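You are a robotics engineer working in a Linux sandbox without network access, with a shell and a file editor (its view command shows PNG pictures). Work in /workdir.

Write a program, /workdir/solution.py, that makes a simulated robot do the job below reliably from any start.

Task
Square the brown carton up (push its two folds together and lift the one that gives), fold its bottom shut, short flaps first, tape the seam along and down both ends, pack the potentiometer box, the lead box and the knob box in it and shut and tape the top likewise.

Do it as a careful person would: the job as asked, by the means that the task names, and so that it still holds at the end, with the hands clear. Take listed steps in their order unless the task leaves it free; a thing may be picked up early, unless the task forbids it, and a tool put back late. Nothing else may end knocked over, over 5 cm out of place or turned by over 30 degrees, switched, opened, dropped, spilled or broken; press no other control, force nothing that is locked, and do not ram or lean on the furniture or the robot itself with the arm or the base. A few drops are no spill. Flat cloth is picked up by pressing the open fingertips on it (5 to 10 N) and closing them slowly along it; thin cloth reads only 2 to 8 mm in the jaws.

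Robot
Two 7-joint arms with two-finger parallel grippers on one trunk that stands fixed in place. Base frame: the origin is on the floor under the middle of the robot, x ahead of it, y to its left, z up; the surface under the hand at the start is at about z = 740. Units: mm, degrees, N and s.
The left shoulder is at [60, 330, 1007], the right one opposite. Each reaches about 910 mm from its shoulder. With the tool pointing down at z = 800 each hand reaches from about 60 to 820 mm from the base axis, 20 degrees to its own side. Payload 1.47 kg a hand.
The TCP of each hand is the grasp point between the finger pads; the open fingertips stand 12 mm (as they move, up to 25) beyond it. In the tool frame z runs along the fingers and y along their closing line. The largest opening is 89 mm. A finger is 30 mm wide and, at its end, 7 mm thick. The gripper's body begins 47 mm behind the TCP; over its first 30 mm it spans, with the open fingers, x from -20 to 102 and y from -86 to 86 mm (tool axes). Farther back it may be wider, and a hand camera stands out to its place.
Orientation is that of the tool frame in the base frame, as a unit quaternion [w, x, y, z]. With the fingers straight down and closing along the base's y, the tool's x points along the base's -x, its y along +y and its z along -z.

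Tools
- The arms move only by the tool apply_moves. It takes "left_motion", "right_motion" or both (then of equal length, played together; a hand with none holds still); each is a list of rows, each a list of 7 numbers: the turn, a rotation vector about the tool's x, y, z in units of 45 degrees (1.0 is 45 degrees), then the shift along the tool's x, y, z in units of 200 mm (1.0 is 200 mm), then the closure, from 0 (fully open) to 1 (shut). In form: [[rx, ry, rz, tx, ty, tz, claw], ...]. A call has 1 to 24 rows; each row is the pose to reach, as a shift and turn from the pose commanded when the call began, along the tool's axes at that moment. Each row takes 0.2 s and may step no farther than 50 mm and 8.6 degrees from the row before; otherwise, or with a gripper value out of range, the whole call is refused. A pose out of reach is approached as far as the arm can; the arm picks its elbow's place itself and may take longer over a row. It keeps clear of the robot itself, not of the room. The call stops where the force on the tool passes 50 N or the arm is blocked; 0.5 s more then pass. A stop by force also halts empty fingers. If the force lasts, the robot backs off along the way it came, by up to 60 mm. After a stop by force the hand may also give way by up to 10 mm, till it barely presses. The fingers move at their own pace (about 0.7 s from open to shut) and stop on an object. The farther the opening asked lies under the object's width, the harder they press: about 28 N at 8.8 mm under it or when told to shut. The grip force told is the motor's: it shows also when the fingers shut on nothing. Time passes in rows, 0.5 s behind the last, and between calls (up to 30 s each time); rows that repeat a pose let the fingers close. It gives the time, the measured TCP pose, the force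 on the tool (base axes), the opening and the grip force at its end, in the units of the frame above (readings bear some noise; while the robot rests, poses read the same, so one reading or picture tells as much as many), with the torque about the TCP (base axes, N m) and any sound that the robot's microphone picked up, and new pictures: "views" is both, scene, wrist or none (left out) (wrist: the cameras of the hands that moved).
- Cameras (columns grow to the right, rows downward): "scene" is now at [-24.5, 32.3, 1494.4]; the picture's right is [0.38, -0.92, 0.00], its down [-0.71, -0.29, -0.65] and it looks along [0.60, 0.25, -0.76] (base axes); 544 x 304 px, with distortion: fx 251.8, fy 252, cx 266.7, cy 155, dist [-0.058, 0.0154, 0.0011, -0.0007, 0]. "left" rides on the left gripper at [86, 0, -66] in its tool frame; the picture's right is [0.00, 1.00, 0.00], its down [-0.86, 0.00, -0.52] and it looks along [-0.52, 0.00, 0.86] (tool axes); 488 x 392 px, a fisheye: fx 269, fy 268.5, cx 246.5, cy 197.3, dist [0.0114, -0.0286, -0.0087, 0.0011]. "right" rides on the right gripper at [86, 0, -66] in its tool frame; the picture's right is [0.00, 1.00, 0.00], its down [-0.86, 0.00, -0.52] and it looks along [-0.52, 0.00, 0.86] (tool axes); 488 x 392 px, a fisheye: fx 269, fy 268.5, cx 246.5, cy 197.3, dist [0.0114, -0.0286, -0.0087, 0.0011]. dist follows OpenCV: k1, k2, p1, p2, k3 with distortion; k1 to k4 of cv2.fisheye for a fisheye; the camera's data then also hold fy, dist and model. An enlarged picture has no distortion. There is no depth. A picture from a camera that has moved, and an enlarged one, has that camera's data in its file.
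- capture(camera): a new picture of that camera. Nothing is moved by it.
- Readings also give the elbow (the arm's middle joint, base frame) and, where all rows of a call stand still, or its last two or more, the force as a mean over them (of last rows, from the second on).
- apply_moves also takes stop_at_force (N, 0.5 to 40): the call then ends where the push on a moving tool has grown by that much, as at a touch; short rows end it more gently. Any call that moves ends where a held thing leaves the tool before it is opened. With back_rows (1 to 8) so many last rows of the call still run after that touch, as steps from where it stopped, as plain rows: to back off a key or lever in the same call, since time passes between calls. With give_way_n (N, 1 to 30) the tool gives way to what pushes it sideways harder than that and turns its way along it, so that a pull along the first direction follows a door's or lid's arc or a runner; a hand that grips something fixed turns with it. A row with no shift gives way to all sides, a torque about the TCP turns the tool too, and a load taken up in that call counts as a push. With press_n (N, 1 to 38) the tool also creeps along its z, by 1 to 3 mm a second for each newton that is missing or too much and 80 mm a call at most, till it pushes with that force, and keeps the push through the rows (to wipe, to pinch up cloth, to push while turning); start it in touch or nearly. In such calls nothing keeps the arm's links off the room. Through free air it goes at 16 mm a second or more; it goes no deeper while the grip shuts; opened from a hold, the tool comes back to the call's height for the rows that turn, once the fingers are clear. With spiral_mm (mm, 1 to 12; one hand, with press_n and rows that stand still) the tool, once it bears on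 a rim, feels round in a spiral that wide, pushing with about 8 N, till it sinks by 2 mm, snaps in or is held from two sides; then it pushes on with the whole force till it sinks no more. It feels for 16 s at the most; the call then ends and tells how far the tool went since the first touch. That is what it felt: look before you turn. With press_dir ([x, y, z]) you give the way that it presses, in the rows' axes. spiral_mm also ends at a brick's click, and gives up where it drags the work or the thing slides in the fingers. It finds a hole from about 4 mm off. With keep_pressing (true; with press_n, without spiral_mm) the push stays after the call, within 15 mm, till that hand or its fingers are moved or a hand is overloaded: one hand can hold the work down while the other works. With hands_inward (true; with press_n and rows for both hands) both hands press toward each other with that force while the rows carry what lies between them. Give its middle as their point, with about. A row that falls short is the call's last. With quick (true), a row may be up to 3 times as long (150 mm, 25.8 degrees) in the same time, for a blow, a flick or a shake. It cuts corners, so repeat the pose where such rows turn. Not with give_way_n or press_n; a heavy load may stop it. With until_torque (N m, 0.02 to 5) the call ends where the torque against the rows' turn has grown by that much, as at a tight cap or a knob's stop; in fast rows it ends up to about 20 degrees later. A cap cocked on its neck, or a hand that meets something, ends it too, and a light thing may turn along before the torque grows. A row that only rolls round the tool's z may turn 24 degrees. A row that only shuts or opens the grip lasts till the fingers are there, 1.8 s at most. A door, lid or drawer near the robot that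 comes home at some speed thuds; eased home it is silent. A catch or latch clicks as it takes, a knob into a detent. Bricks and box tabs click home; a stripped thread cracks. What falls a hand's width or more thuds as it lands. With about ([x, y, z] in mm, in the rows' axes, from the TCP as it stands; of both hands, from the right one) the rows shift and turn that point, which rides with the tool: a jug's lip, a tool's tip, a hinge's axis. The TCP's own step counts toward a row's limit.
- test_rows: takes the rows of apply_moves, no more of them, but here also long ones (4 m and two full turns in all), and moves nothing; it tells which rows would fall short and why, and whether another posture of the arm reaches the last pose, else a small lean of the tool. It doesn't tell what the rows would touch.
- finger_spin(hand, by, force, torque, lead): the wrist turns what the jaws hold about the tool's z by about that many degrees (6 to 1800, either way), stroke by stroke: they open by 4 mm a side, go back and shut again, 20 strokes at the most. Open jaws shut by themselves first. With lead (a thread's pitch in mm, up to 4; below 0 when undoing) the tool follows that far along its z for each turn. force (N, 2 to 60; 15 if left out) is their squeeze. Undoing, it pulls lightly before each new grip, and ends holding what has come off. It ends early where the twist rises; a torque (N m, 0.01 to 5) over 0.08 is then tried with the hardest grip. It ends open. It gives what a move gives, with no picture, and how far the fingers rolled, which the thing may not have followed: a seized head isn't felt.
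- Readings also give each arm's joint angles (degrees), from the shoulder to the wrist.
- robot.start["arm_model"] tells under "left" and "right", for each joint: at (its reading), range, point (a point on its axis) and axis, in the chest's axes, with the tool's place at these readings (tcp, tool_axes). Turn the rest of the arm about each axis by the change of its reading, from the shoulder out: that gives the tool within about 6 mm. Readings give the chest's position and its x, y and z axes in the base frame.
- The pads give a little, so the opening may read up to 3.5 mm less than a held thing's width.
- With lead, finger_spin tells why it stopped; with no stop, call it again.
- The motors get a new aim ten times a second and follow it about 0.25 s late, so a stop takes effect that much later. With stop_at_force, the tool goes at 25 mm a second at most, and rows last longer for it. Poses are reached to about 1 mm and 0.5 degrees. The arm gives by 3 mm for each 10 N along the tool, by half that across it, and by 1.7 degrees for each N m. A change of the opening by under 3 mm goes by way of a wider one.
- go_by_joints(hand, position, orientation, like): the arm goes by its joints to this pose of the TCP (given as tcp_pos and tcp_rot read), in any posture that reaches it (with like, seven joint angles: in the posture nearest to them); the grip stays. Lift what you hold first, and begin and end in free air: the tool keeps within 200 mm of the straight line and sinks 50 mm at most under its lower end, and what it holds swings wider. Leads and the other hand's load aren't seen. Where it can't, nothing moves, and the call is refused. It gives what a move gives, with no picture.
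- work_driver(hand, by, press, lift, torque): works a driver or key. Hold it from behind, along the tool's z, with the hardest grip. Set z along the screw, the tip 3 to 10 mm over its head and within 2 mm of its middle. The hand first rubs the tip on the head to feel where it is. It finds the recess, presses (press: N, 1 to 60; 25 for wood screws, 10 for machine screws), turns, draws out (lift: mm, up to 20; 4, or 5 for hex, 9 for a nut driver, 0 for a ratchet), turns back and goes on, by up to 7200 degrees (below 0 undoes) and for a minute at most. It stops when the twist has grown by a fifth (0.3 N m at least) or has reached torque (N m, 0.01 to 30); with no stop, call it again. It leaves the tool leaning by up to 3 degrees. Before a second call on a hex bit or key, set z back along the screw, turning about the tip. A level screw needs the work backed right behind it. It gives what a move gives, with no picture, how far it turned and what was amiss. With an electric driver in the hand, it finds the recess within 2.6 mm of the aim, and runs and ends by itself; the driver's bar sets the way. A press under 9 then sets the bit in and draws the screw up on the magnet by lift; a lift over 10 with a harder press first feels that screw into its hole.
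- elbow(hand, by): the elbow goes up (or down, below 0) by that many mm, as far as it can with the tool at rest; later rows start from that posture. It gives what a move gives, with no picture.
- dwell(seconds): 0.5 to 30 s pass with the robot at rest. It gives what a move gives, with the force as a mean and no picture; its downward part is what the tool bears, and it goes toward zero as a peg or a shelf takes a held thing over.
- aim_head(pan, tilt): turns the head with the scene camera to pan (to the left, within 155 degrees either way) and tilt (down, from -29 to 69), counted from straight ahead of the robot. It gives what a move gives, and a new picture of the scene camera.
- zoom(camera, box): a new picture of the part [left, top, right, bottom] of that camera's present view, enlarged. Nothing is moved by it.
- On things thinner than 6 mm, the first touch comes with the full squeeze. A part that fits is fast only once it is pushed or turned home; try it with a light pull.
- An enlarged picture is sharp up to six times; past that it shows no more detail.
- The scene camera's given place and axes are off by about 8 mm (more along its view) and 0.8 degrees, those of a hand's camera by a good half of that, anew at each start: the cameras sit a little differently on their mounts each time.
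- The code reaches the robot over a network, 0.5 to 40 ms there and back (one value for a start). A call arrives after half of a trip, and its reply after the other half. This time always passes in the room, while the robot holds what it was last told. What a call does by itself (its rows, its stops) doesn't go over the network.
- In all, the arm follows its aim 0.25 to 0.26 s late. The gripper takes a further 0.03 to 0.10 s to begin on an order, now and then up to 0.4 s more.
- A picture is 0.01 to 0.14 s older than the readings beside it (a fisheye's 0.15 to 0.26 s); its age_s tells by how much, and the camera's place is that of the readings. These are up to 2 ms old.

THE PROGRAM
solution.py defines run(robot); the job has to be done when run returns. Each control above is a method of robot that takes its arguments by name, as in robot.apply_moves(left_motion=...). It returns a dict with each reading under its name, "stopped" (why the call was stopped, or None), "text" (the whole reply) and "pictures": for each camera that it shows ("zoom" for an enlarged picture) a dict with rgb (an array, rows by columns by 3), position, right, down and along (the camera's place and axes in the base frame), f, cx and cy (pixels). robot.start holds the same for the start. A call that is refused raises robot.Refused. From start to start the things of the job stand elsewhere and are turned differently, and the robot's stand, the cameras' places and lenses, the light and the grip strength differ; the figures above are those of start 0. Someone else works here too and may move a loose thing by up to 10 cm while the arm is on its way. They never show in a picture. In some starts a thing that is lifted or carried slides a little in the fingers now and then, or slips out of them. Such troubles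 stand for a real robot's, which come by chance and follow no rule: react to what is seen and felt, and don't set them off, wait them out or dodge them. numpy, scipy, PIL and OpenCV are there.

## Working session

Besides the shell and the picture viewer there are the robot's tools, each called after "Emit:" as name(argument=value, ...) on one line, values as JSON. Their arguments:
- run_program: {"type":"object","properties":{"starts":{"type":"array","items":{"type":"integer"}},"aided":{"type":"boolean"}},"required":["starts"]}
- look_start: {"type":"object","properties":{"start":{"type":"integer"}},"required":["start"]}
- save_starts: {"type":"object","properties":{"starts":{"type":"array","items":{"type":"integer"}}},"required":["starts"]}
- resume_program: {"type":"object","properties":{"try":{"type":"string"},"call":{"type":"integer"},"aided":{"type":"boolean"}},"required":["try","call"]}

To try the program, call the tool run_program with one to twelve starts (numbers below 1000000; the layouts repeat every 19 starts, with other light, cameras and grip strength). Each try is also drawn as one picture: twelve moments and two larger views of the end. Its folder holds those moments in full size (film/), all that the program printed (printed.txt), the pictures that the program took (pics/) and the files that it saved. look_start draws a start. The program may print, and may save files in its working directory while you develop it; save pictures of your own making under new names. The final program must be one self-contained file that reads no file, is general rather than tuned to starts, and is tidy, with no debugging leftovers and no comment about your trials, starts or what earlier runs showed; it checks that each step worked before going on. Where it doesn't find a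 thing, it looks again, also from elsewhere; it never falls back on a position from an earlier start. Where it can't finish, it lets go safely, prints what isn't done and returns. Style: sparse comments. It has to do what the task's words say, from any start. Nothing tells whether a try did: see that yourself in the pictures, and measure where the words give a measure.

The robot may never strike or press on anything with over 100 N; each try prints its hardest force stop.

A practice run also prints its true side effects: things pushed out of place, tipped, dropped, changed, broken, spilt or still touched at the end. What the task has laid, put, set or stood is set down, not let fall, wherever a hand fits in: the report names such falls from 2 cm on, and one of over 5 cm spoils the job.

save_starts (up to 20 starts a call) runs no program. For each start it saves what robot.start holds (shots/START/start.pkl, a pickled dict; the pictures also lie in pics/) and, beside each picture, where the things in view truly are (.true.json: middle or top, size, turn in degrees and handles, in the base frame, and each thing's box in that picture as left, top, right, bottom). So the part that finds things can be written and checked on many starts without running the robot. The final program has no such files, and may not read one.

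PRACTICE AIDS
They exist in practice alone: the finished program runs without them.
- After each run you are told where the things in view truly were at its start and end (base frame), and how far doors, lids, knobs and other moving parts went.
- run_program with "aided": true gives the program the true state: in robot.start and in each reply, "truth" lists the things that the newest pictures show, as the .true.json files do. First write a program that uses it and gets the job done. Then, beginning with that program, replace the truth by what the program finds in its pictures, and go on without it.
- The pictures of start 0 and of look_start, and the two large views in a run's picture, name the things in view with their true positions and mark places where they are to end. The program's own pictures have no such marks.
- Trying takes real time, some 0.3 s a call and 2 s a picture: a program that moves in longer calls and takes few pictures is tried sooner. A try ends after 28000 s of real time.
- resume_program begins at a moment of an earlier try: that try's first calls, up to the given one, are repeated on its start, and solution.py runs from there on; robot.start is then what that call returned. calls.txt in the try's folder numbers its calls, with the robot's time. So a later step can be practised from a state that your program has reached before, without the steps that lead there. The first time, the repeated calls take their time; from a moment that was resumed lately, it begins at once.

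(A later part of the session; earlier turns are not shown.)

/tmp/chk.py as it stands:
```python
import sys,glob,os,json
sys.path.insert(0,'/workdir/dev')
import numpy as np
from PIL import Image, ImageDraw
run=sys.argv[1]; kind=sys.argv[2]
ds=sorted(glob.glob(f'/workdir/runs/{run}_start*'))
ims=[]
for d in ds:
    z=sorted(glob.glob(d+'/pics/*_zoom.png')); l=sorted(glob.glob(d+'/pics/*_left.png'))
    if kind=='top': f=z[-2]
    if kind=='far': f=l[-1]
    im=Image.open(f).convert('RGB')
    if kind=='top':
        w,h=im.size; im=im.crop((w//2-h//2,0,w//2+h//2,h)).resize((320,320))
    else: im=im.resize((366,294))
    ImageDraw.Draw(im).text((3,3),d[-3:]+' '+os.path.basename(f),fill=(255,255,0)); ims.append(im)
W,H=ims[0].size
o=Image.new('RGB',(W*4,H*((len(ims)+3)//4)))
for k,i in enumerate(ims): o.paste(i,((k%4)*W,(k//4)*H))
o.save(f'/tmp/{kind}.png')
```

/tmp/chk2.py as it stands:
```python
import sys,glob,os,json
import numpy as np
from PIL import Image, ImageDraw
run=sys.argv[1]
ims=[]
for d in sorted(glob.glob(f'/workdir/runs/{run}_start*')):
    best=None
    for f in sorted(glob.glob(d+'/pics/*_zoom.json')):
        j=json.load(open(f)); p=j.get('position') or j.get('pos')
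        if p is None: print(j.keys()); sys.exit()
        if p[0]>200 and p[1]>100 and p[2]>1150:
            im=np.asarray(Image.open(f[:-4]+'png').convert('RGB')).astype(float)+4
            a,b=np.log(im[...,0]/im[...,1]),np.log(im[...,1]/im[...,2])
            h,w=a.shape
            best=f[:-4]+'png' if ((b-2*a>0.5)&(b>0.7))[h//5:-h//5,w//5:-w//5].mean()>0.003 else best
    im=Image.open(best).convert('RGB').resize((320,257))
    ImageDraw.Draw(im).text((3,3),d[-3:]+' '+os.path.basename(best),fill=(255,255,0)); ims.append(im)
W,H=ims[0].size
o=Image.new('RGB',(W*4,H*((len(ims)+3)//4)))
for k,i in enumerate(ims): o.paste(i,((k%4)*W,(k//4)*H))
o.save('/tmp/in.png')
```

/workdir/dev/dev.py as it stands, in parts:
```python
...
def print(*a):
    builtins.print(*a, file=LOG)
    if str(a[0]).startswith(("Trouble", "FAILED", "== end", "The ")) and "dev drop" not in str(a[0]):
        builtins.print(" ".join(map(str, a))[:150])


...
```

Emit:
run_program(starts=[400,401,402,403,404,405,406,407,408,409,410,411])

```text
start 400: the program ran to its end; ended at 1106 s after 706 calls; force stops 0; side effects: none; picture: runs/075_start400/film.png
truly, at the start (base frame, mm): brown carton middle [533.0, 57.0, 742.0], turned -101.0 degrees; potentiometer box middle [474.0, 269.0, 760.0], turned -62.0 degrees; brown carton inside top [489.0, 66.0, 818.0], turned -101.0 degrees; lead box middle [701.0, 204.0, 760.0], turned -17.0 degrees; knob box middle [679.0, 357.0, 760.0], turned -95.0 degrees; brown carton back bottom flap middle [418.0, -73.0, 751.0], turned to 0.0 degrees (shut 90.0, open 0.0); brown carton back wall middle [505.0, -90.0, 751.0], turned to 178.0 degrees (shut 90.0, open 0.0); brown carton front bottom flap middle [446.0, 74.0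, 742.0], turned to 0.0 degrees (shut 90.0, open 0.0); brown carton left bottom flap middle [456.0, 108.0, 748.0], turned to 0.0 degrees (shut 90.0, open 0.0); brown carton left wall middle [539.0, 92.0, 748.0], turned to 2.0 degrees (shut 90.0, open 0.0); brown carton back top flap middle [593.0, -106.0, 751.0], turned to 0.0 degrees (shut 90.0, open 0.0); brown carton front top flap middle [620.0, 41.0, 742.0], turned to 0.0 degrees (shut 90.0, open 0.0); brown carton left top flap middle [623.0, 76.0, 748.0], turned to 0.0 degrees (shut 90.0, open 0.0)
truly, at the end (base frame, mm): brown carton middle [516.0, -36.0, 792.0], turned 180.0 degrees; brown carton back top flap middle [510.0, 79.0, 843.0], turned to 89.9 degrees (shut 90.0, open 0.0); brown carton right top flap middle [440.0, 42.0, 839.0], turned to 89.7 degrees (shut 90.0, open 0.0)
truly, parts that move: brown carton back bottom flap turns from 90 (shut) to 0 (open) degrees: 0 at the start, 0 to 90.5 on the way, 90 at the end; brown carton back wall turns from 90 (shut) to 0 (open) degrees: 178 at the start, 45 to 178 on the way, 92.6 at the end; brown carton front bottom flap turns from 90 (shut) to 0 (open) degrees: 0 at the start, 0 to 90.4 on the way, 90 at the end; brown carton left bottom flap turns from 90 (shut) to 0 (open) degrees: 0 at the start, 0 to 161.9 on the way, 89.7 at the end; brown carton left wall turns from 90 (shut) to 0 (open) degrees: 2 at the start, 2 to 135 on the way, 87.4 at the end; brown carton back top flap turns from 90 (shut) to 0 (open) degrees: 0 at the start, -71.9 to 90 on the way, 89.9 at the end; brown carton front top flap turns from 90 (shut) to 0 (open) degrees: 0 at the start, -69.8 to 90.1 on the way, 90 at the end; brown carton left top flap turns from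 90 (shut) to 0 (open) degrees: 0 at the start, -0.2 to 104.3 on the way, 89.7 at the end
Trouble: a move was stopped: stopped in row 14 (left hand): the held thing left the tool; the commanded pose is now the measured one
Trouble: a move was stopped: stopped in row 13 (left hand): the held thing left the tool; the commanded pose is now the measured one
Trouble: the tape can't be seen all along the seam and down both ends
The carton is packed and taped.

start 401: the program ran to its end; ended at 872 s after 478 calls; force stops 0; side effects: none; picture: runs/075_start401/film.png
truly, at the start (base frame, mm): brown carton middle [488.0, 153.0, 742.0], turned -86.0 degrees; potentiometer box middle [382.0, 337.0, 760.0], turned 104.0 degrees; brown carton inside top [444.0, 150.0, 818.0], turned -86.0 degrees; lead box middle [595.0, 304.0, 760.0], turned -1.0 degrees; knob box middle [603.0, 405.0, 760.0], turned 16.0 degrees; brown carton back wall middle [498.0, 4.0, 751.0], turned to 178.0 degrees (shut 90.0, open 0.0); brown carton back bottom flap middle [409.0, -2.0, 751.0], turned to 0.0 degrees (shut 90.0, open 0.0); brown carton front bottom flap middle [400.0, 147.0, 742.0], turned to 0.0 degrees (shut 90.0, open 0.0); brown carton left wall middle [486.0, 188.0, 748.0], turned to 2.0 degrees (shut 90.0, open 0.0); brown carton left bottom flap middle [401.0, 183.0, 748.0], turned to 0.0 degrees (shut 90.0, open 0.0); brown carton back top flap middle [587.0, 10.0, 751.0], turned to 0.0 degrees (shut 90.0, open 0.0); brown carton front top flap middle [577.0, 159.0, 742.0], turned to 0.0 degrees (shut 90.0, open 0.0); brown carton left top flap middle [571.0, 194.0, 748.0], turned to 0.0 degrees (shut 90.0, open 0.0); red tape gun middle [497.0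, -274.0, 769.0], turned 10.0 degrees; carton leaflet middle [847.0, 63.0, 873.0], turned -90.0 degrees
truly, at the end (base frame, mm): brown carton middle [520.0, -38.0, 792.0], turned -179.0 degrees; brown carton back top flap middle [512.0, 77.0, 843.0], turned to 89.6 degrees (shut 90.0, open 0.0); brown carton right top flap middle [442.0, 38.0, 839.0], turned to 89.7 degrees (shut 90.0, open 0.0)
truly, parts that move: brown carton back wall turns from 90 (shut) to 0 (open) degrees: 178 at the start, 45 to 178 on the way, 92 at the end; brown carton back bottom flap turns from 90 (shut) to 0 (open) degrees: 0 at the start, 0 to 90.7 on the way, 90 at the end; brown carton front bottom flap turns from 90 (shut) to 0 (open) degrees: 0 at the start, 0 to 90.4 on the way, 90 at the end; brown carton left wall turns from 90 (shut) to 0 (open) degrees: 2 at the start, 2 to 135 on the way, 88 at the end; brown carton left bottom flap turns from 90 (shut) to 0 (open) degrees: 0 at the start, 0 to 162.2 on the way, 89.7 at the end; brown carton back top flap turns from 90 (shut) to 0 (open) degrees: 0 at the start, -71 to 89.6 on the way, 89.6 at the end; brown carton front top flap turns from 90 (shut) to 0 (open) degrees: 0 at the start, -69.3 to 89.7 on the way, 89.7 at the end; brown carton left top flap turns from 90 (shut) to 0 (open) degrees: 0 at the start, -0.5 to 106.4 on the way, 89.7 at the end
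The carton is packed and taped.

start 402: the program ran to its end; ended at 878 s after 486 calls; force stops 0; side effects: none; picture: runs/075_start402/film.png
truly, at the start (base frame, mm): brown carton middle [418.0, 37.0, 742.0], turned -90.0 degrees; potentiometer box middle [280.0, 212.0, 760.0], turned 80.0 degrees; brown carton inside top [373.0, 37.0, 818.0], turned -90.0 degrees; lead box middle [473.0, 255.0, 760.0], turned 47.0 degrees; knob box middle [639.0, 287.0, 760.0], turned -114.0 degrees; brown carton left top flap middle [503.0, 73.0, 748.0], turned to 0.0 degrees (shut 90.0, open 0.0); brown carton left wall middle [418.0, 73.0, 748.0], turned to 2.0 degrees (shut 90.0, open 0.0); brown carton front top flap middle [507.0, 37.0, 742.0], turned to 0.0 degrees (shut 90.0, open 0.0); brown carton back top flap middle [507.0, -112.0, 751.0], turned to 0.0 degrees (shut 90.0, open 0.0); brown carton back wall middle [418.0, -112.0, 751.0], turned to 178.0 degrees (shut 90.0, open 0.0); brown carton left bottom flap middle [333.0, 73.0, 748.0], turned to 0.0 degrees (shut 90.0, open 0.0); brown carton front bottom flap middle [329.0, 37.0, 742.0], turned to 0.0 degrees (shut 90.0, open 0.0); brown carton back bottom flap middle [329.0, -112.0, 751.0], turned to 0.0 degrees (shut 90.0, open 0.0); carton leaflet middle [797.0, -38.0, 873.0], turned -90.0 degrees
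truly, at the end (base frame, mm): brown carton middle [519.0, -38.0, 792.0], turned -180.0 degrees; brown carton back top flap middle [513.0, 77.0, 843.0], turned to 89.9 degrees (shut 90.0, open 0.0); brown carton right top flap middle [442.0, 40.0, 839.0], turned to 89.7 degrees (shut 90.0, open 0.0)
truly, parts that move: brown carton left top flap turns from 90 (shut) to 0 (open) degrees: 0 at the start, -0.3 to 105.8 on the way, 89.7 at the end; brown carton left wall turns from 90 (shut) to 0 (open) degrees: 2 at the start, 2 to 135 on the way, 87.8 at the end; brown carton front top flap turns from 90 (shut) to 0 (open) degrees: 0 at the start, -70.6 to 90 on the way, 90 at the end; brown carton back top flap turns from 90 (shut) to 0 (open) degrees: 0 at the start, -71 to 89.9 on the way, 89.9 at the end; brown carton back wall turns from 90 (shut) to 0 (open) degrees: 178 at the start, 45 to 178 on the way, 92.2 at the end; brown carton left bottom flap turns from 90 (shut) to 0 (open) degrees: 0 at the start, 0 to 160.4 on the way, 89.7 at the end; brown carton front bottom flap turns from 90 (shut) to 0 (open) degrees: 0 at the start, 0 to 90.4 on the way, 90 at the end; brown carton back bottom flap turns from 90 (shut) to 0 (open) degrees: 0 at the start, 0 to 90.6 on the way, 90 at the end
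The carton is packed and taped.

start 403: the program ran to its end; ended at 867 s after 499 calls; force stops 0; side effects: none; picture: runs/075_start403/film.png
truly, at the start (base frame, mm): brown carton middle [427.0, 153.0, 742.0], turned -94.0 degrees; potentiometer box middle [356.0, 445.0, 760.0], turned -150.0 degrees; brown carton inside top [382.0, 156.0, 818.0], turned -94.0 degrees; lead box middle [499.0, 401.0, 760.0], turned 47.0 degrees; knob box middle [619.0, 473.0, 760.0], turned -107.0 degrees; brown carton back top flap middle [504.0, -3.0, 751.0], turned to 0.0 degrees (shut 90.0, open 0.0); brown carton back wall middle [415.0, 3.0, 751.0], turned to 178.0 degrees (shut 90.0, open 0.0); brown carton back bottom flap middle [327.0, 10.0, 751.0], turned to 0.0 degrees (shut 90.0, open 0.0); brown carton front top flap middle [515.0, 146.0, 742.0], turned to 0.0 degrees (shut 90.0, open 0.0); brown carton left top flap middle [514.0, 181.0, 748.0], turned to 0.0 degrees (shut 90.0, open 0.0); brown carton left wall middle [430.0, 188.0, 748.0], turned to 2.0 degrees (shut 90.0, open 0.0); red tape gun middle [509.0, -178.0, 769.0], turned -2.0 degrees; brown carton front bottom flap middle [338.0, 160.0, 742.0], turned to 0.0 degrees (shut 90.0, open 0.0); brown carton left bottom flap middle [345.0, 194.0, 748.0], turned to 0.0 degrees (shut 90.0, open 0.0); carton leaflet middle [817.0, -50.0, 873.0], turned -98.0 degrees
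truly, at the end (base frame, mm): brown carton middle [518.0, -41.0, 792.0], turned -179.0 degrees; brown carton back top flap middle [510.0, 75.0, 843.0], turned to 89.5 degrees (shut 90.0, open 0.0); brown carton right top flap middle [440.0, 37.0, 839.0], turned to 89.7 degrees (shut 90.0, open 0.0)
truly, parts that move: brown carton back top flap turns from 90 (shut) to 0 (open) degrees: 0 at the start, -69.1 to 89.5 on the way, 89.5 at the end; brown carton back wall turns from 90 (shut) to 0 (open) degrees: 178 at the start, 45 to 178 on the way, 92.6 at the end; brown carton back bottom flap turns from 90 (shut) to 0 (open) degrees: 0 at the start, 0 to 90.6 on the way, 90 at the end; brown carton front top flap turns from 90 (shut) to 0 (open) degrees: 0 at the start, -71.4 to 89.8 on the way, 89.8 at the end; brown carton left top flap turns from 90 (shut) to 0 (open) degrees: 0 at the start, 0 to 105.4 on the way, 89.7 at the end; brown carton left wall turns from 90 (shut) to 0 (open) degrees: 2 at the start, 2 to 135 on the way, 87.4 at the end; brown carton front bottom flap turns from 90 (shut) to 0 (open) degrees: 0 at the start, 0 to 90.4 on the way, 90 at the end; brown carton left bottom flap turns from 90 (shut) to 0 (open) degrees: 0 at the start, 0 to 161.3 on the way, 89.7 at the end
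The carton is packed and taped.

start 404: the program ran to its end; ended at 1030 s after 571 calls; force stops 0; side effects: none; picture: runs/075_start404/film.png
truly, at the start (base frame, mm): potentiometer box middle [399.0, 385.0, 760.0], turned -99.0 degrees; brown carton inside top [513.0, 53.0, 818.0], turned -108.0 degrees; lead box middle [393.0, 209.0, 760.0], turned 16.0 degrees; knob box middle [561.0, 241.0, 760.0], turned -44.0 degrees; brown carton back bottom flap middle [424.0, -75.0, 751.0], turned to 0.0 degrees (shut 90.0, open 0.0); brown carton back wall middle [508.0, -103.0, 751.0], turned to 178.0 degrees (shut 90.0, open 0.0); brown carton front bottom flap middle [471.0, 67.0, 742.0], turned to 0.0 degrees (shut 90.0, open 0.0); brown carton left bottom flap middle [486.0, 99.0, 748.0], turned to 0.0 degrees (shut 90.0, open 0.0); brown carton back top flap middle [593.0, -131.0, 751.0], turned to 0.0 degrees (shut 90.0, open 0.0); brown carton left wall middle [567.0, 72.0, 748.0], turned to 2.0 degrees (shut 90.0, open 0.0); brown carton front top flap middle [640.0, 11.0, 742.0], turned to 0.0 degrees (shut 90.0, open 0.0); brown carton left top flap middle [647.0, 45.0, 748.0], turned to 0.0 degrees (shut 90.0, open 0.0); carton leaflet middle [841.0, -24.0, 873.0], turned -85.0 degrees; red tape gun middle [487.0, -413.0, 769.0], turned 10.0 degrees
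truly, at the end (base frame, mm): brown carton middle [518.0, -38.0, 792.0], turned -180.0 degrees; brown carton back top flap middle [512.0, 78.0, 843.0], turned to 89.9 degrees (shut 90.0, open 0.0); brown carton right top flap middle [441.0, 41.0, 839.0], turned to 89.7 degrees (shut 90.0, open 0.0)
truly, parts that move: brown carton back bottom flap turns from 90 (shut) to 0 (open) degrees: 0 at the start, 0 to 90.5 on the way, 90 at the end; brown carton back wall turns from 90 (shut) to 0 (open) degrees: 178 at the start, 45 to 178 on the way, 92.6 at the end; brown carton front bottom flap turns from 90 (shut) to 0 (open) degrees: 0 at the start, 0 to 90.4 on the way, 90 at the end; brown carton left bottom flap turns from 90 (shut) to 0 (open) degrees: 0 at the start, 0 to 160.6 on the way, 89.7 at the end; brown carton back top flap turns from 90 (shut) to 0 (open) degrees: 0 at the start, -71.5 to 90 on the way, 89.9 at the end; brown carton left wall turns from 90 (shut) to 0 (open) degrees: 2 at the start, 2 to 135 on the way, 87.4 at the end; brown carton front top flap turns from 90 (shut) to 0 (open) degrees: 0 at the start, -69.7 to 90.1 on the way, 90 at the end; brown carton left top flap turns from 90 (shut) to 0 (open) degrees: 0 at the start, -0.1 to 107.7 on the way, 89.7 at the end
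Trouble: a move was stopped: stopped in row 2 (right hand): the held thing left the tool; the commanded pose is now the measured one
Trouble: a move was stopped: stopped in row 1 (right hand): the held thing left the tool; the commanded pose is now the measured one
The carton is packed and taped.

start 405: the program ran to its end; ended at 879 s after 494 calls; force stops 0; side effects: none; picture: runs/075_start405/film.png
truly, at the start (base frame, mm): brown carton middle [475.0, 9.0, 742.0], turned -77.0 degrees; potentiometer box middle [450.0, 393.0, 760.0], turned 82.0 degrees; brown carton inside top [432.0, -1.0, 818.0], turned -77.0 degrees; lead box middle [447.0, 210.0, 760.0], turned 81.0 degrees; knob box middle [641.0, 286.0, 760.0], turned 20.0 degrees; brown carton left wall middle [467.0, 43.0, 748.0], turned to 2.0 degrees (shut 90.0, open 0.0); brown carton left bottom flap middle [384.0, 24.0, 748.0], turned to 0.0 degrees (shut 90.0, open 0.0); brown carton front bottom flap middle [389.0, -11.0, 742.0], turned to 0.0 degrees (shut 90.0, open 0.0); brown carton left top flap middle [550.0, 63.0, 748.0], turned to 0.0 degrees (shut 90.0, open 0.0); brown carton front top flap middle [562.0, 30.0, 742.0], turned to 0.0 degrees (shut 90.0, open 0.0); brown carton back wall middle [510.0, -136.0, 751.0], turned to 178.0 degrees (shut 90.0, open 0.0); brown carton back bottom flap middle [424.0, -157.0, 751.0], turned to 0.0 degrees (shut 90.0, open 0.0); brown carton back top flap middle [596.0, -116.0, 751.0], turned to 0.0 degrees (shut 90.0, open 0.0); carton leaflet middle [877.0, 47.0, 873.0], turned -90.0 degrees; red tape gun middle [465.0, -403.0, 769.0], turned 16.0 degrees
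truly, at the end (base frame, mm): brown carton middle [513.0, -44.0, 792.0], turned -179.0 degrees; brown carton back top flap middle [506.0, 71.0, 843.0], turned to 89.9 degrees (shut 90.0, open 0.0); brown carton right top flap middle [435.0, 32.0, 839.0], turned to 89.7 degrees (shut 90.0, open 0.0)
truly, parts that move: brown carton left wall turns from 90 (shut) to 0 (open) degrees: 2 at the start, 2 to 135 on the way, 88.5 at the end; brown carton left bottom flap turns from 90 (shut) to 0 (open) degrees: 0 at the start, 0 to 157.1 on the way, 89.7 at the end; brown carton front bottom flap turns from 90 (shut) to 0 (open) degrees: 0 at the start, 0 to 90.4 on the way, 90 at the end; brown carton left top flap turns from 90 (shut) to 0 (open) degrees: 0 at the start, 0 to 103.9 on the way, 89.7 at the end; brown carton front top flap turns from 90 (shut) to 0 (open) degrees: 0 at the start, -70.6 to 90.1 on the way, 90 at the end; brown carton back wall turns from 90 (shut) to 0 (open) degrees: 178 at the start, 45 to 178 on the way, 91.5 at the end; brown carton back bottom flap turns from 90 (shut) to 0 (open) degrees: 0 at the start, 0 to 90.4 on the way, 90 at the end; brown carton back top flap turns from 90 (shut) to 0 (open) degrees: 0 at the start, -71.4 to 89.9 on the way, 89.9 at the end
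The carton is packed and taped.

start 406: the program ran to its end; ended at 854 s after 472 calls; force stops 0; side effects: none; picture: runs/075_start406/film.png
truly, at the start (base frame, mm): brown carton middle [387.0, 84.0, 742.0], turned -53.0 degrees; potentiometer box middle [322.0, 373.0, 760.0], turned 35.0 degrees; brown carton inside top [352.0, 57.0, 818.0], turned -53.0 degrees; lead box middle [499.0, 290.0, 760.0], turned 115.0 degrees; knob box middle [621.0, 297.0, 760.0], turned -51.0 degrees; brown carton back wall middle [478.0, -35.0, 751.0], turned to 178.0 degrees (shut 90.0, open 0.0); brown carton back top flap middle [549.0, 19.0, 751.0], turned to 0.0 degrees (shut 90.0, open 0.0); brown carton back bottom flap middle [408.0, -89.0, 751.0], turned to 0.0 degrees (shut 90.0, open 0.0); brown carton front top flap middle [458.0, 138.0, 742.0], turned to 0.0 degrees (shut 90.0, open 0.0); brown carton left wall middle [366.0, 112.0, 748.0], turned to 2.0 degrees (shut 90.0, open 0.0); brown carton left top flap middle [434.0, 164.0, 748.0], turned to 0.0 degrees (shut 90.0, open 0.0); carton leaflet middle [762.0, -34.0, 873.0], turned -106.0 degrees; brown carton front bottom flap middle [317.0, 30.0, 742.0], turned to 0.0 degrees (shut 90.0, open 0.0); brown carton left bottom flap middle [299.0, 61.0, 748.0], turned to 0.0 degrees (shut 90.0, open 0.0)
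truly, at the end (base frame, mm): brown carton middle [495.0, -42.0, 792.0], turned -179.0 degrees; brown carton back top flap middle [487.0, 73.0, 843.0], turned to 89.8 degrees (shut 90.0, open 0.0); brown carton right top flap middle [417.0, 35.0, 839.0], turned to 89.7 degrees (shut 90.0, open 0.0)
truly, parts that move: brown carton back wall turns from 90 (shut) to 0 (open) degrees: 178 at the start, 45 to 178 on the way, 92.6 at the end; brown carton back top flap turns from 90 (shut) to 0 (open) degrees: 0 at the start, -72.9 to 89.8 on the way, 89.8 at the end; brown carton back bottom flap turns from 90 (shut) to 0 (open) degrees: 0 at the start, 0 to 90.6 on the way, 90 at the end; brown carton front top flap turns from 90 (shut) to 0 (open) degrees: 0 at the start, -71.9 to 90 on the way, 90 at the end; brown carton left wall turns from 90 (shut) to 0 (open) degrees: 2 at the start, 2 to 135 on the way, 87.4 at the end; brown carton left top flap turns from 90 (shut) to 0 (open) degrees: 0 at the start, -0.3 to 101.3 on the way, 89.7 at the end; brown carton front bottom flap turns from 90 (shut) to 0 (open) degrees: 0 at the start, 0 to 90.4 on the way, 90 at the end; brown carton left bottom flap turns from 90 (shut) to 0 (open) degrees: 0 at the start, 0 to 162.8 on the way, 89.7 at the end
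The carton is packed and taped.

start 407: the program ran to its end; ended at 838 s after 476 calls; force stops 0; side effects: none; picture: runs/075_start407/film.png
truly, at the start (base frame, mm): brown carton middle [392.0, 52.0, 742.0], turned -72.0 degrees; potentiometer box middle [388.0, 383.0, 760.0], turned 42.0 degrees; brown carton inside top [349.0, 38.0, 818.0], turned -72.0 degrees; lead box middle [534.0, 306.0, 760.0], turned -93.0 degrees; knob box middle [662.0, 289.0, 760.0], turned -143.0 degrees; brown carton left wall middle [381.0, 85.0, 748.0], turned to 2.0 degrees (shut 90.0, open 0.0); brown carton left bottom flap middle [300.0, 59.0, 748.0], turned to 0.0 degrees (shut 90.0, open 0.0); brown carton front bottom flap middle [307.0, 25.0, 742.0], turned to 0.0 degrees (shut 90.0, open 0.0); brown carton left top flap middle [462.0, 111.0, 748.0], turned to 0.0 degrees (shut 90.0, open 0.0); brown carton front top flap middle [476.0, 79.0, 742.0], turned to 0.0 degrees (shut 90.0, open 0.0); brown carton back wall middle [437.0, -91.0, 751.0], turned to 178.0 degrees (shut 90.0, open 0.0); brown carton back bottom flap middle [353.0, -118.0, 751.0], turned to 0.0 degrees (shut 90.0, open 0.0); brown carton back top flap middle [522.0, -63.0, 751.0], turned to 0.0 degrees (shut 90.0, open 0.0)
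truly, at the end (base frame, mm): brown carton middle [515.0, -34.0, 792.0], turned -179.0 degrees; brown carton back top flap middle [506.0, 81.0, 843.0], turned to 90.0 degrees (shut 90.0, open 0.0); brown carton right top flap middle [437.0, 43.0, 839.0], turned to 89.7 degrees (shut 90.0, open 0.0)
truly, parts that move: brown carton left wall turns from 90 (shut) to 0 (open) degrees: 2 at the start, 2 to 135 on the way, 87.4 at the end; brown carton left bottom flap turns from 90 (shut) to 0 (open) degrees: 0 at the start, 0 to 161.5 on the way, 89.7 at the end; brown carton front bottom flap turns from 90 (shut) to 0 (open) degrees: 0 at the start, 0 to 90.4 on the way, 90 at the end; brown carton left top flap turns from 90 (shut) to 0 (open) degrees: 0 at the start, -0.2 to 105.6 on the way, 89.7 at the end; brown carton front top flap turns from 90 (shut) to 0 (open) degrees: 0 at the start, -70.3 to 90.2 on the way, 90 at the end; brown carton back wall turns from 90 (shut) to 0 (open) degrees: 178 at the start, 45 to 178 on the way, 92.6 at the end; brown carton back bottom flap turns from 90 (shut) to 0 (open) degrees: 0 at the start, 0 to 90.4 on the way, 90 at the end; brown carton back top flap turns from 90 (shut) to 0 (open) degrees: 0 at the start, -71.5 to 90.2 on the way, 90 at the end
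The carton is packed and taped.

start 408: the program ran to its end; ended at 908 s after 515 calls; force stops 0; side effects: none; picture: runs/075_start408/film.png
truly, at the start (base frame, mm): potentiometer box middle [491.0, 197.0, 760.0], turned -95.0 degrees; brown carton inside top [548.0, -2.0, 818.0], turned -87.0 degrees; lead box middle [598.0, 328.0, 760.0], turned -76.0 degrees; knob box middle [718.0, 244.0, 760.0], turned -130.0 degrees; brown carton front bottom flap middle [504.0, -4.0, 742.0], turned to 0.0 degrees (shut 90.0, open 0.0); brown carton left bottom flap middle [506.0, 31.0, 748.0], turned to 0.0 degrees (shut 90.0, open 0.0); brown carton back bottom flap middle [511.0, -154.0, 751.0], turned to 0.0 degrees (shut 90.0, open 0.0); brown carton left wall middle [591.0, 35.0, 748.0], turned to 2.0 degrees (shut 90.0, open 0.0); brown carton back wall middle [600.0, -150.0, 751.0], turned to 178.0 degrees (shut 90.0, open 0.0); brown carton left top flap middle [676.0, 39.0, 748.0], turned to 0.0 degrees (shut 90.0, open 0.0); brown carton front top flap middle [682.0, 4.0, 742.0], turned to 0.0 degrees (shut 90.0, open 0.0)
truly, at the end (base frame, mm): brown carton middle [514.0, -45.0, 792.0], turned 179.0 degrees; brown carton back top flap middle [509.0, 70.0, 843.0], turned to 89.9 degrees (shut 90.0, open 0.0); brown carton right top flap middle [438.0, 34.0, 839.0], turned to 89.7 degrees (shut 90.0, open 0.0)
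truly, parts that move: brown carton front bottom flap turns from 90 (shut) to 0 (open) degrees: 0 at the start, 0 to 90.4 on the way, 90 at the end; brown carton left bottom flap turns from 90 (shut) to 0 (open) degrees: 0 at the start, 0 to 160.9 on the way, 89.7 at the end; brown carton back bottom flap turns from 90 (shut) to 0 (open) degrees: 0 at the start, 0 to 90.5 on the way, 90 at the end; brown carton left wall turns from 90 (shut) to 0 (open) degrees: 2 at the start, 2 to 135 on the way, 87.4 at the end; brown carton back wall turns from 90 (shut) to 0 (open) degrees: 178 at the start, 45 to 178 on the way, 92.6 at the end; brown carton left top flap turns from 90 (shut) to 0 (open) degrees: 0 at the start, -0.7 to 106.6 on the way, 89.7 at the end; brown carton front top flap turns from 90 (shut) to 0 (open) degrees: 0 at the start, -70 to 90 on the way, 90 at the end; brown carton back top flap turns from 90 (shut) to 0 (open) degrees: 0 at the start, -70.4 to 89.9 on the way, 89.9 at the end
The carton is packed and taped.

start 409: the program ran to its end; ended at 897 s after 511 calls; force stops 0; side effects: none; picture: runs/075_start409/film.png
truly, at the start (base frame, mm): brown carton middle [618.0, 37.0, 742.0], turned -90.0 degrees; potentiometer box middle [498.0, 227.0, 760.0], turned -33.0 degrees; brown carton inside top [573.0, 37.0, 818.0], turned -90.0 degrees; lead box middle [629.0, 357.0, 760.0], turned -179.0 degrees; knob box middle [728.0, 223.0, 760.0], turned -123.0 degrees; brown carton back bottom flap middle [529.0, -112.0, 751.0], turned to 0.0 degrees (shut 90.0, open 0.0); brown carton back wall middle [618.0, -112.0, 751.0], turned to 178.0 degrees (shut 90.0, open 0.0); brown carton front bottom flap middle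 [529.0, 37.0, 742.0], turned to 0.0 degrees (shut 90.0, open 0.0); brown carton left bottom flap middle [533.0, 73.0, 748.0], turned to 0.0 degrees (shut 90.0, open 0.0); brown carton left wall middle [618.0, 73.0, 748.0], turned to 2.0 degrees (shut 90.0, open 0.0); brown carton back top flap middle [707.0, -112.0, 751.0], turned to 0.0 degrees (shut 90.0, open 0.0); brown carton front top flap middle [707.0, 37.0, 742.0], turned to 0.0 degrees (shut 90.0, open 0.0); brown carton left top flap middle [703.0, 73.0, 748.0], turned to 0.0 degrees (shut 90.0, open 0.0); red tape gun middle [647.0, -374.0, 769.0], turned 10.0 degrees
truly, at the end (base frame, mm): brown carton middle [528.0, -42.0, 792.0], turned 180.0 degrees; brown carton back top flap middle [523.0, 74.0, 843.0], turned to 89.5 degrees (shut 90.0, open 0.0); brown carton right top flap middle [452.0, 37.0, 839.0], turned to 89.7 degrees (shut 90.0, open 0.0)
truly, parts that move: brown carton back bottom flap turns from 90 (shut) to 0 (open) degrees: 0 at the start, 0 to 90.5 on the way, 90 at the end; brown carton back wall turns from 90 (shut) to 0 (open) degrees: 178 at the start, 45 to 178 on the way, 92.3 at the end; brown carton front bottom flap turns from 90 (shut) to 0 (open) degrees: 0 at the start, 0 to 90.4 on the way, 90 at the end; brown carton left bottom flap turns from 90 (shut) to 0 (open) degrees: 0 at the start, 0 to 158.4 on the way, 89.7 at the end; brown carton left wall turns from 90 (shut) to 0 (open) degrees: 2 at the start, 2 to 135 on the way, 87.7 at the end; brown carton back top flap turns from 90 (shut) to 0 (open) degrees: 0 at the start, -71.6 to 90 on the way, 89.5 at the end; brown carton front top flap turns from 90 (shut) to 0 (open) degrees: 0 at the start, -70.8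 to 89.7 on the way, 89.7 at the end; brown carton left top flap turns from 90 (shut) to 0 (open) degrees: 0 at the start, -0.5 to 106.1 on the way, 89.7 at the end
Trouble: a move was stopped: stopped in row 12 (left hand): the held thing left the tool; the commanded pose is now the measured one
The carton is packed and taped.

start 410: the program ran to its end; ended at 889 s after 522 calls; force stops 0; side effects: none; picture: runs/075_start410/film.png
truly, at the start (base frame, mm): potentiometer box middle [377.0, 364.0, 760.0], turned 142.0 degrees; brown carton inside top [468.0, 68.0, 818.0], turned -120.0 degrees; lead box middle [531.0, 295.0, 760.0], turned -89.0 degrees; knob box middle [639.0, 256.0, 760.0], turned 141.0 degrees; brown carton left wall middle [524.0, 75.0, 748.0], turned to 2.0 degrees (shut 90.0, open 0.0); brown carton back wall middle [431.0, -84.0, 751.0], turned to 178.0 degrees (shut 90.0, open 0.0); brown carton front bottom flap middle [430.0, 90.0, 742.0], turned to 0.0 degrees (shut 90.0, open 0.0); brown carton left bottom flap middle [451.0, 118.0, 748.0], turned to 0.0 degrees (shut 90.0, open 0.0); brown carton back bottom flap middle [354.0, -40.0, 751.0], turned to 0.0 degrees (shut 90.0, open 0.0); brown carton front top flap middle [583.0, 0.0, 742.0], turned to 0.0 degrees (shut 90.0, open 0.0); brown carton left top flap middle [597.0, 33.0, 748.0], turned to 0.0 degrees (shut 90.0, open 0.0); brown carton back top flap middle [508.0, -129.0, 751.0], turned to 0.0 degrees (shut 90.0, open 0.0); carton leaflet middle [808.0, -40.0, 873.0], turned -99.0 degrees
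truly, at the end (base frame, mm): brown carton middle [518.0, -34.0, 792.0], turned -180.0 degrees; brown carton back top flap middle [511.0, 82.0, 843.0], turned to 89.8 degrees (shut 90.0, open 0.0); brown carton right top flap middle [441.0, 44.0, 839.0], turned to 89.7 degrees (shut 90.0, open 0.0)
truly, parts that move: brown carton left wall turns from 90 (shut) to 0 (open) degrees: 2 at the start, 2 to 135 on the way, 87.4 at the end; brown carton back wall turns from 90 (shut) to 0 (open) degrees: 178 at the start, 45 to 178 on the way, 92.6 at the end; brown carton front bottom flap turns from 90 (shut) to 0 (open) degrees: 0 at the start, 0 to 90.4 on the way, 90 at the end; brown carton left bottom flap turns from 90 (shut) to 0 (open) degrees: 0 at the start, 0 to 163 on the way, 89.7 at the end; brown carton back bottom flap turns from 90 (shut) to 0 (open) degrees: 0 at the start, 0 to 90.6 on the way, 90 at the end; brown carton front top flap turns from 90 (shut) to 0 (open) degrees: 0 at the start, -70.5 to 90 on the way, 90 at the end; brown carton left top flap turns from 90 (shut) to 0 (open) degrees: 0 at the start, -0.6 to 107.9 on the way, 89.7 at the end; brown carton back top flap turns from 90 (shut) to 0 (open) degrees: 0 at the start, -71.3 to 89.8 on the way, 89.8 at the end
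Trouble: a move was stopped: stopped in row 11 (right hand): the force on the tool changed by as much as was asked; the commanded pose now lies on the row's line, as far along as the tool got
Trouble: a move was stopped: stopped in row 9 (left hand): the arm was blocked (forearm on something outside); the commanded pose is now the measured one
The carton is packed and taped.

start 411: the program ran to its end; ended at 898 s after 491 calls; force stops 0; side effects: none; picture: runs/075_start411/film.png
truly, at the start (base frame, mm): brown carton middle [571.0, 145.0, 742.0], turned -91.0 degrees; potentiometer box middle [525.0, 340.0, 760.0], turned -23.0 degrees; brown carton inside top [526.0, 146.0, 818.0], turned -91.0 degrees; lead box middle [640.0, 471.0, 760.0], turned -4.0 degrees; knob box middle [768.0, 385.0, 760.0], turned -93.0 degrees; brown carton back bottom flap middle [480.0, -3.0, 751.0], turned to 0.0 degrees (shut 90.0, open 0.0); brown carton front bottom flap middle [482.0, 147.0, 742.0], turned to 0.0 degrees (shut 90.0, open 0.0); brown carton left bottom flap middle [487.0, 182.0, 748.0], turned to 0.0 degrees (shut 90.0, open 0.0); brown carton back wall middle [569.0, -5.0, 751.0], turned to 178.0 degrees (shut 90.0, open 0.0); brown carton left wall middle [571.0, 180.0, 748.0], turned to 2.0 degrees (shut 90.0, open 0.0); brown carton back top flap middle [657.0, -6.0, 751.0], turned to 0.0 degrees (shut 90.0, open 0.0); brown carton front top flap middle [660.0, 144.0, 742.0], turned to 0.0 degrees (shut 90.0, open 0.0); brown carton left top flap middle [656.0, 179.0, 748.0], turned to 0.0 degrees (shut 90.0, open 0.0)
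truly, at the end (base frame, mm): brown carton middle [512.0, -36.0, 792.0], turned 179.0 degrees; brown carton back top flap middle [508.0, 80.0, 843.0], turned to 90.1 degrees (shut 90.0, open 0.0); brown carton right top flap middle [436.0, 44.0, 839.0], turned to 89.8 degrees (shut 90.0, open 0.0)
truly, parts that move: brown carton back bottom flap turns from 90 (shut) to 0 (open) degrees: 0 at the start, 0 to 90.6 on the way, 90 at the end; brown carton front bottom flap turns from 90 (shut) to 0 (open) degrees: 0 at the start, 0 to 90.4 on the way, 90 at the end; brown carton left bottom flap turns from 90 (shut) to 0 (open) degrees: 0 at the start, 0 to 160.8 on the way, 89.7 at the end; brown carton back wall turns from 90 (shut) to 0 (open) degrees: 178 at the start, 45 to 178 on the way, 92.6 at the end; brown carton left wall turns from 90 (shut) to 0 (open) degrees: 2 at the start, 2 to 135 on the way, 87.4 at the end; brown carton back top flap turns from 90 (shut) to 0 (open) degrees: 0 at the start, -72.5 to 90.2 on the way, 90.1 at the end; brown carton front top flap turns from 90 (shut) to 0 (open) degrees: 0 at the start, -71.4 to 90.2 on the way, 90.1 at the end; brown carton left top flap turns from 90 (shut) to 0 (open) degrees: 0 at the start, -0.2 to 104.5 on the way, 89.8 at the end
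Trouble: a move was stopped: stopped in row 1 (right hand): the held thing left the tool; the commanded pose is now the measured one
The carton is packed and taped.
```

```bash
cd /workdir; python3 /tmp/chk.py 075 top; python3 /tmp/chk.py 075 far; python3 /tmp/chk2.py 075; awk '$2>30 && $2<215 {printf "%s:%s:%s ", $1,$2,substr($4,1,3)}' runs/075_start410/calls.txt; echo; ls runs/075_start410/pics/*.png | xargs -n1 basename | awk -F_ '$1>30 && $1<175' | tr '\n' ' '
```

```text
22:30.3:go_ 23:31.6:go_ 24:31.9:cap 25:32.1:zoo 26:32.2:cap 27:32.3:zoo 28:32.3:cap 29:32.4:zoo 30:32.4:zoo 31:32.4:cap 32:35.4:go_ 33:37.2:go_ 34:39.1:app 35:39.1:zoo 36:40.5:app 37:41.6:app 38:42.7:app 39:43.8:app 40:44.9:app 41:48.0:app 42:48.9:app 43:49.6:app 44:51.5:app 45:52.7:go_ 46:55.0:go_ 47:55.0:zoo 48:55.0:cap 49:56.9:go_ 50:58.3:go_ 51:60.0:app 52:60.0:zoo 53:63.1:app 54:65.2:app 55:69.1:app 56:75.1:app 57:80.8:app 58:84.7:app 59:99.4:app 60:100.3:app 61:101.6:go_ 62:102.8:go_ 63:102.8:zoo 64:102.9:cap 65:102.9:zoo 66:103.0:zoo 67:103.1:cap 68:103.1:zoo 69:103.2:cap 70:104.8:go_ 71:106.2:go_ 72:108.0:app 73:108.0:zoo 74:111.0:app 75:113.2:app 76:117.2:app 77:123.8:app 78:125.5:app 79:126.6:app 80:128.4:app 81:129.7:go_ 82:130.8:go_ 83:130.8:zoo 84:132.3:go_ 85:134.7:go_ 86:136.6:app 87:136.6:zoo 88:138.5:app 89:142.2:app 90:143.5:app 91:145.4:app 92:147.1:app 93:148.3:go_ 94:152.0:app 95:154.5:app 96:175.0:dwe 97:176.1:app 98:180.6:app 99:181.8:app 100:183.7:go_ 101:183.7:zoo 102:183.8:zoo 103:185.9:go_ 104:190.8:go_ 105:192.8:app 106:192.8:zoo 107:194.8:app 108:195.9:app 109:197.0:app 110:198.1:app 111:201.8:app 112:203.9:app 113:205.2:app 114:206.3:app 115:208.8:app 116:212.1:go_ 117:213.6:go_ 118:213.6:zoo 
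031_zoom.png 032_scene.png 033_zoom.png 034_zoom.png 035_scene.png 040_zoom.png 054_zoom.png 055_scene.png 059_zoom.png 075_zoom.png 076_scene.png 077_zoom.png 078_zoom.png 079_scene.png 080_zoom.png 081_scene.png 085_zoom.png 099_zoom.png 103_zoom.png 120_zoom.png 121_zoom.png 126_zoom.png 140_zoom.png 145_zoom.png 156_zoom.png 160_zoom.png 171_zoom.png 172_zoom.png 
```

View /workdir/runs/075_start410/film.png

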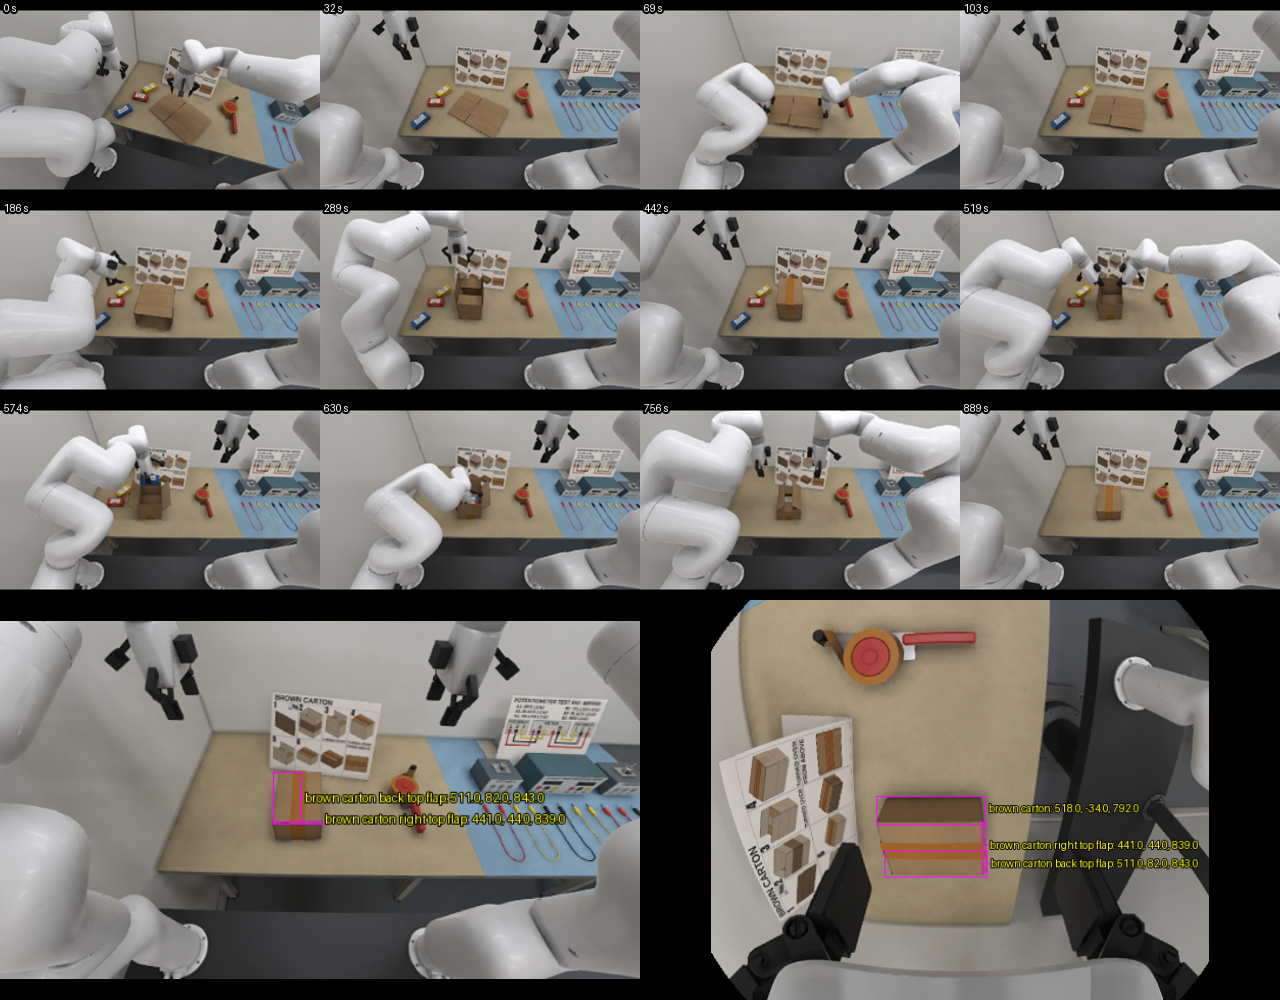

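```bash
cd /workdir && python3 - <<'E'
import difflib
def load(p): return [l.split() for l in open(p) if l.split()[3] in('apply_moves','go_by_joints','dwell')]
a=load('runs/075_start410/calls.txt'); 
print(' '.join('%s:%s:%s'%(c[0],c[1],c[3][0]) for c in a if 520<float(c[1])<700))
E
ls runs/075_start410/pics/*.png | xargs -n1 basename | awk -F_ '$1>355 && $1<470' | tr '\n' ' '
```

```text
323:525.6:a 324:538.1:d 325:539.8:a 326:541.3:a 327:542.5:g 328:543.8:g 344:557.3:g 345:558.4:a 346:564.1:a 347:565.0:a 350:567.1:a 351:568.9:a 352:570.0:a 353:574.4:a 355:580.6:a 356:583.8:a 357:586.6:a 358:590.7:a 359:591.8:a 360:595.7:g 375:603.7:g 376:605.0:a 377:610.7:a 378:611.6:a 381:613.7:a 382:615.5:a 383:616.6:a 384:620.1:a 386:626.4:a 387:629.5:a 388:632.4:a 389:636.5:a 390:637.6:a 391:641.6:g 403:648.8:g 404:650.0:a 405:655.7:a 406:656.6:a 409:658.8:a 410:660.1:a 411:661.2:a 412:664.7:a 414:670.9:a 415:673.6:a 416:677.1:a 417:679.0:a 418:683.5:g 423:687.2:g 424:692.5:g 425:693.8:a
```

```bash
cd /workdir && python3 - <<'E'
def load(p):
    r=[l.split() for l in open(p)]; out=[]; t=0
    for c in r:
        if c[3] in('apply_moves','go_by_joints','dwell'): out.append((int(c[0]),float(c[1]),c[3][0],round(float(c[1])-t,1)))
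        t=float(c[1])
    return out
a=load('runs/075_start410/calls.txt'); b=load('runs/071_start315/calls.txt')
import difflib
key=lambda c:c[2]
for tag,i1,i2,j1,j2 in difflib.SequenceMatcher(None,[c[2]+str(round(c[3]/1.5)) if c[2]=='a' else c[2] for c in a],[c[2]+str(round(c[3]/1.5)) if c[2]=='a' else c[2] for c in b],autojunk=False).get_opcodes():
    if tag!='equal' and (i2-i1)!=(j2-j1) and i1<len(a) and j2-j1<12: print(a[i1][:2],[(c[2],c[3]) for c in a[i1:i2]],'|',[(c[2],c[3]) for c in b[j1:j2]])
E
```

```text
(43, 49.6) [('a', 0.7)] | []
(45, 52.7) [] | [('a', 2.7)]
(54, 65.2) [('a', 2.1), ('a', 3.9), ('a', 6.0), ('a', 5.7), ('a', 3.9), ('a', 14.7), ('a', 0.9), ('g', 1.3), ('g', 1.2), ('g', 1.6), ('g', 1.4), ('a', 1.8)] | []
(75, 113.2) [('a', 2.2)] | []
(105, 192.8) [] | [('a', 2.7)]
(112, 203.9) [('a', 2.1)] | []
(205, 369.7) [('a', 0.9)] | []
(209, 381.3) [] | [('a', 0.9)]
(229, 406.4) [('a', 1.5)] | []
(231, 412.4) [('a', 2.9), ('a', 2.9)] | [('a', 4.9)]
(273, 481.6) [] | [('a', 3.7), ('a', 2.9)]
(275, 485.4) [('a', 2.0), ('a', 1.7)] | [('a', 3.1)]
(310, 505.6) [('a', 2.1)] | []
(443, 752.3) [('a', 9.9)] | [('a', 2.3), ('g', 2.5), ('g', 4.9)]
(445, 756.0) [] | [('a', 2.8)]
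(446, 757.2) [] | [('a', 4.6), ('a', 3.7), ('a', 2.2), ('a', 5.1), ('a', 4.3)]
(447, 758.5) [] | [('g', 3.2), ('a', 1.9), ('a', 3.2), ('a', 1.3), ('a', 5.7), ('a', 2.8), ('a', 1.5)]
(484, 815.4) [] | [('a', 1.7)]
(509, 862.1) [] | [('a', 3.1)]
(513, 870.3) [] | [('a', 2.5)]
(516, 879.6) [] | [('a', 5.1), ('a', 4.3), ('g', 3.3), ('g', 4.5)]
(518, 885.7) [] | [('a', 1.3), ('a', 5.6)]
(519, 889.0) [] | [('a', 1.5)]
```

```bash
cd /workdir && python3 - <<'E'
def load(p):
    r=[l.split() for l in open(p)]; out=[]; t=0
    for c in r:
        out.append((int(c[0]),float(c[1]),c[3][0],round(float(c[1])-t,1))); t=float(c[1])
    return out
for p,lo,hi in (('runs/075_start410/calls.txt',440,526),('runs/071_start315/calls.txt',395,490)):
    print(' '.join(('%d:%s%s'%(c[0],c[2],c[3]) if c[2] in 'agd' else c[2]) for c in load(p) if lo<c[1]<hi)); print()
E
ls runs/075_start410/pics/*.png | xargs -n1 basename | awk -F_ '$1>285 && $1<360' | tr '\n' ' '
```

```text
242:g3.6 z c z z z z 249:g2.2 250:g2.7 251:a2.0 z 253:a1.9 254:a1.1 255:a1.1 256:a3.5 257:a1.8 258:a1.6 259:a0.9 260:a2.4 261:g3.5 262:g1.4 z c z 266:g2.1 267:g2.6 268:a1.8 z 270:a2.2 271:a1.1 272:a1.1 273:a2.1 274:a1.8 275:a2.0 276:a1.7 277:g3.3 278:g1.5 z c z z z c c z c z c z c c z c z c z z c z z 302:g1.8 303:g1.7 304:a1.9 z 306:a1.9 307:a1.1 308:a1.1 309:a1.1 310:a2.1 311:a2.4 312:a1.3 313:a1.1 314:a1.6 315:g1.3 316:g1.3 z z 319:g1.7 320:g1.7 321:a1.2 z 323:a6.3

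217:a3.1 218:a3.2 219:g3.6 z z z z 224:g2.1 225:g2.8 226:a1.8 z 228:a2.2 229:a1.1 230:a1.1 231:a3.6 232:a1.9 233:a1.6 234:a0.9 235:a2.5 236:g3.5 237:g1.5 z c z 241:g2.1 242:g2.8 243:a1.8 z 245:a2.0 246:a1.1 247:a1.1 248:a3.7 249:a2.9 250:a1.5 251:a0.9 252:a3.1 253:g4.3 254:g1.5 z 256:g1.6 257:g1.7 258:a2.1 z 260:a2.2 261:a1.1 262:a1.2 263:a2.1 264:a2.3 265:a1.4 266:a1.1 267:a2.3 268:g2.0 269:g1.4 z z 272:g1.6 273:g2.4 274:a1.9 z

287_zoom.png 299_zoom.png 300_scene.png 301_zoom.png 305_zoom.png 315_zoom.png 316_scene.png 317_zoom.png 318_zoom.png 319_zoom.png 320_left.png 321_left.png 322_zoom.png 323_left.png 324_zoom.png 325_left.png 326_zoom.png 327_right.png 328_right.png 329_zoom.png 330_right.png 331_zoom.png 332_right.png 333_zoom.png 334_zoom.png 335_scene.png 336_zoom.png 337_zoom.png 341_zoom.png 353_zoom.png 354_zoom.png 359_zoom.png 
```

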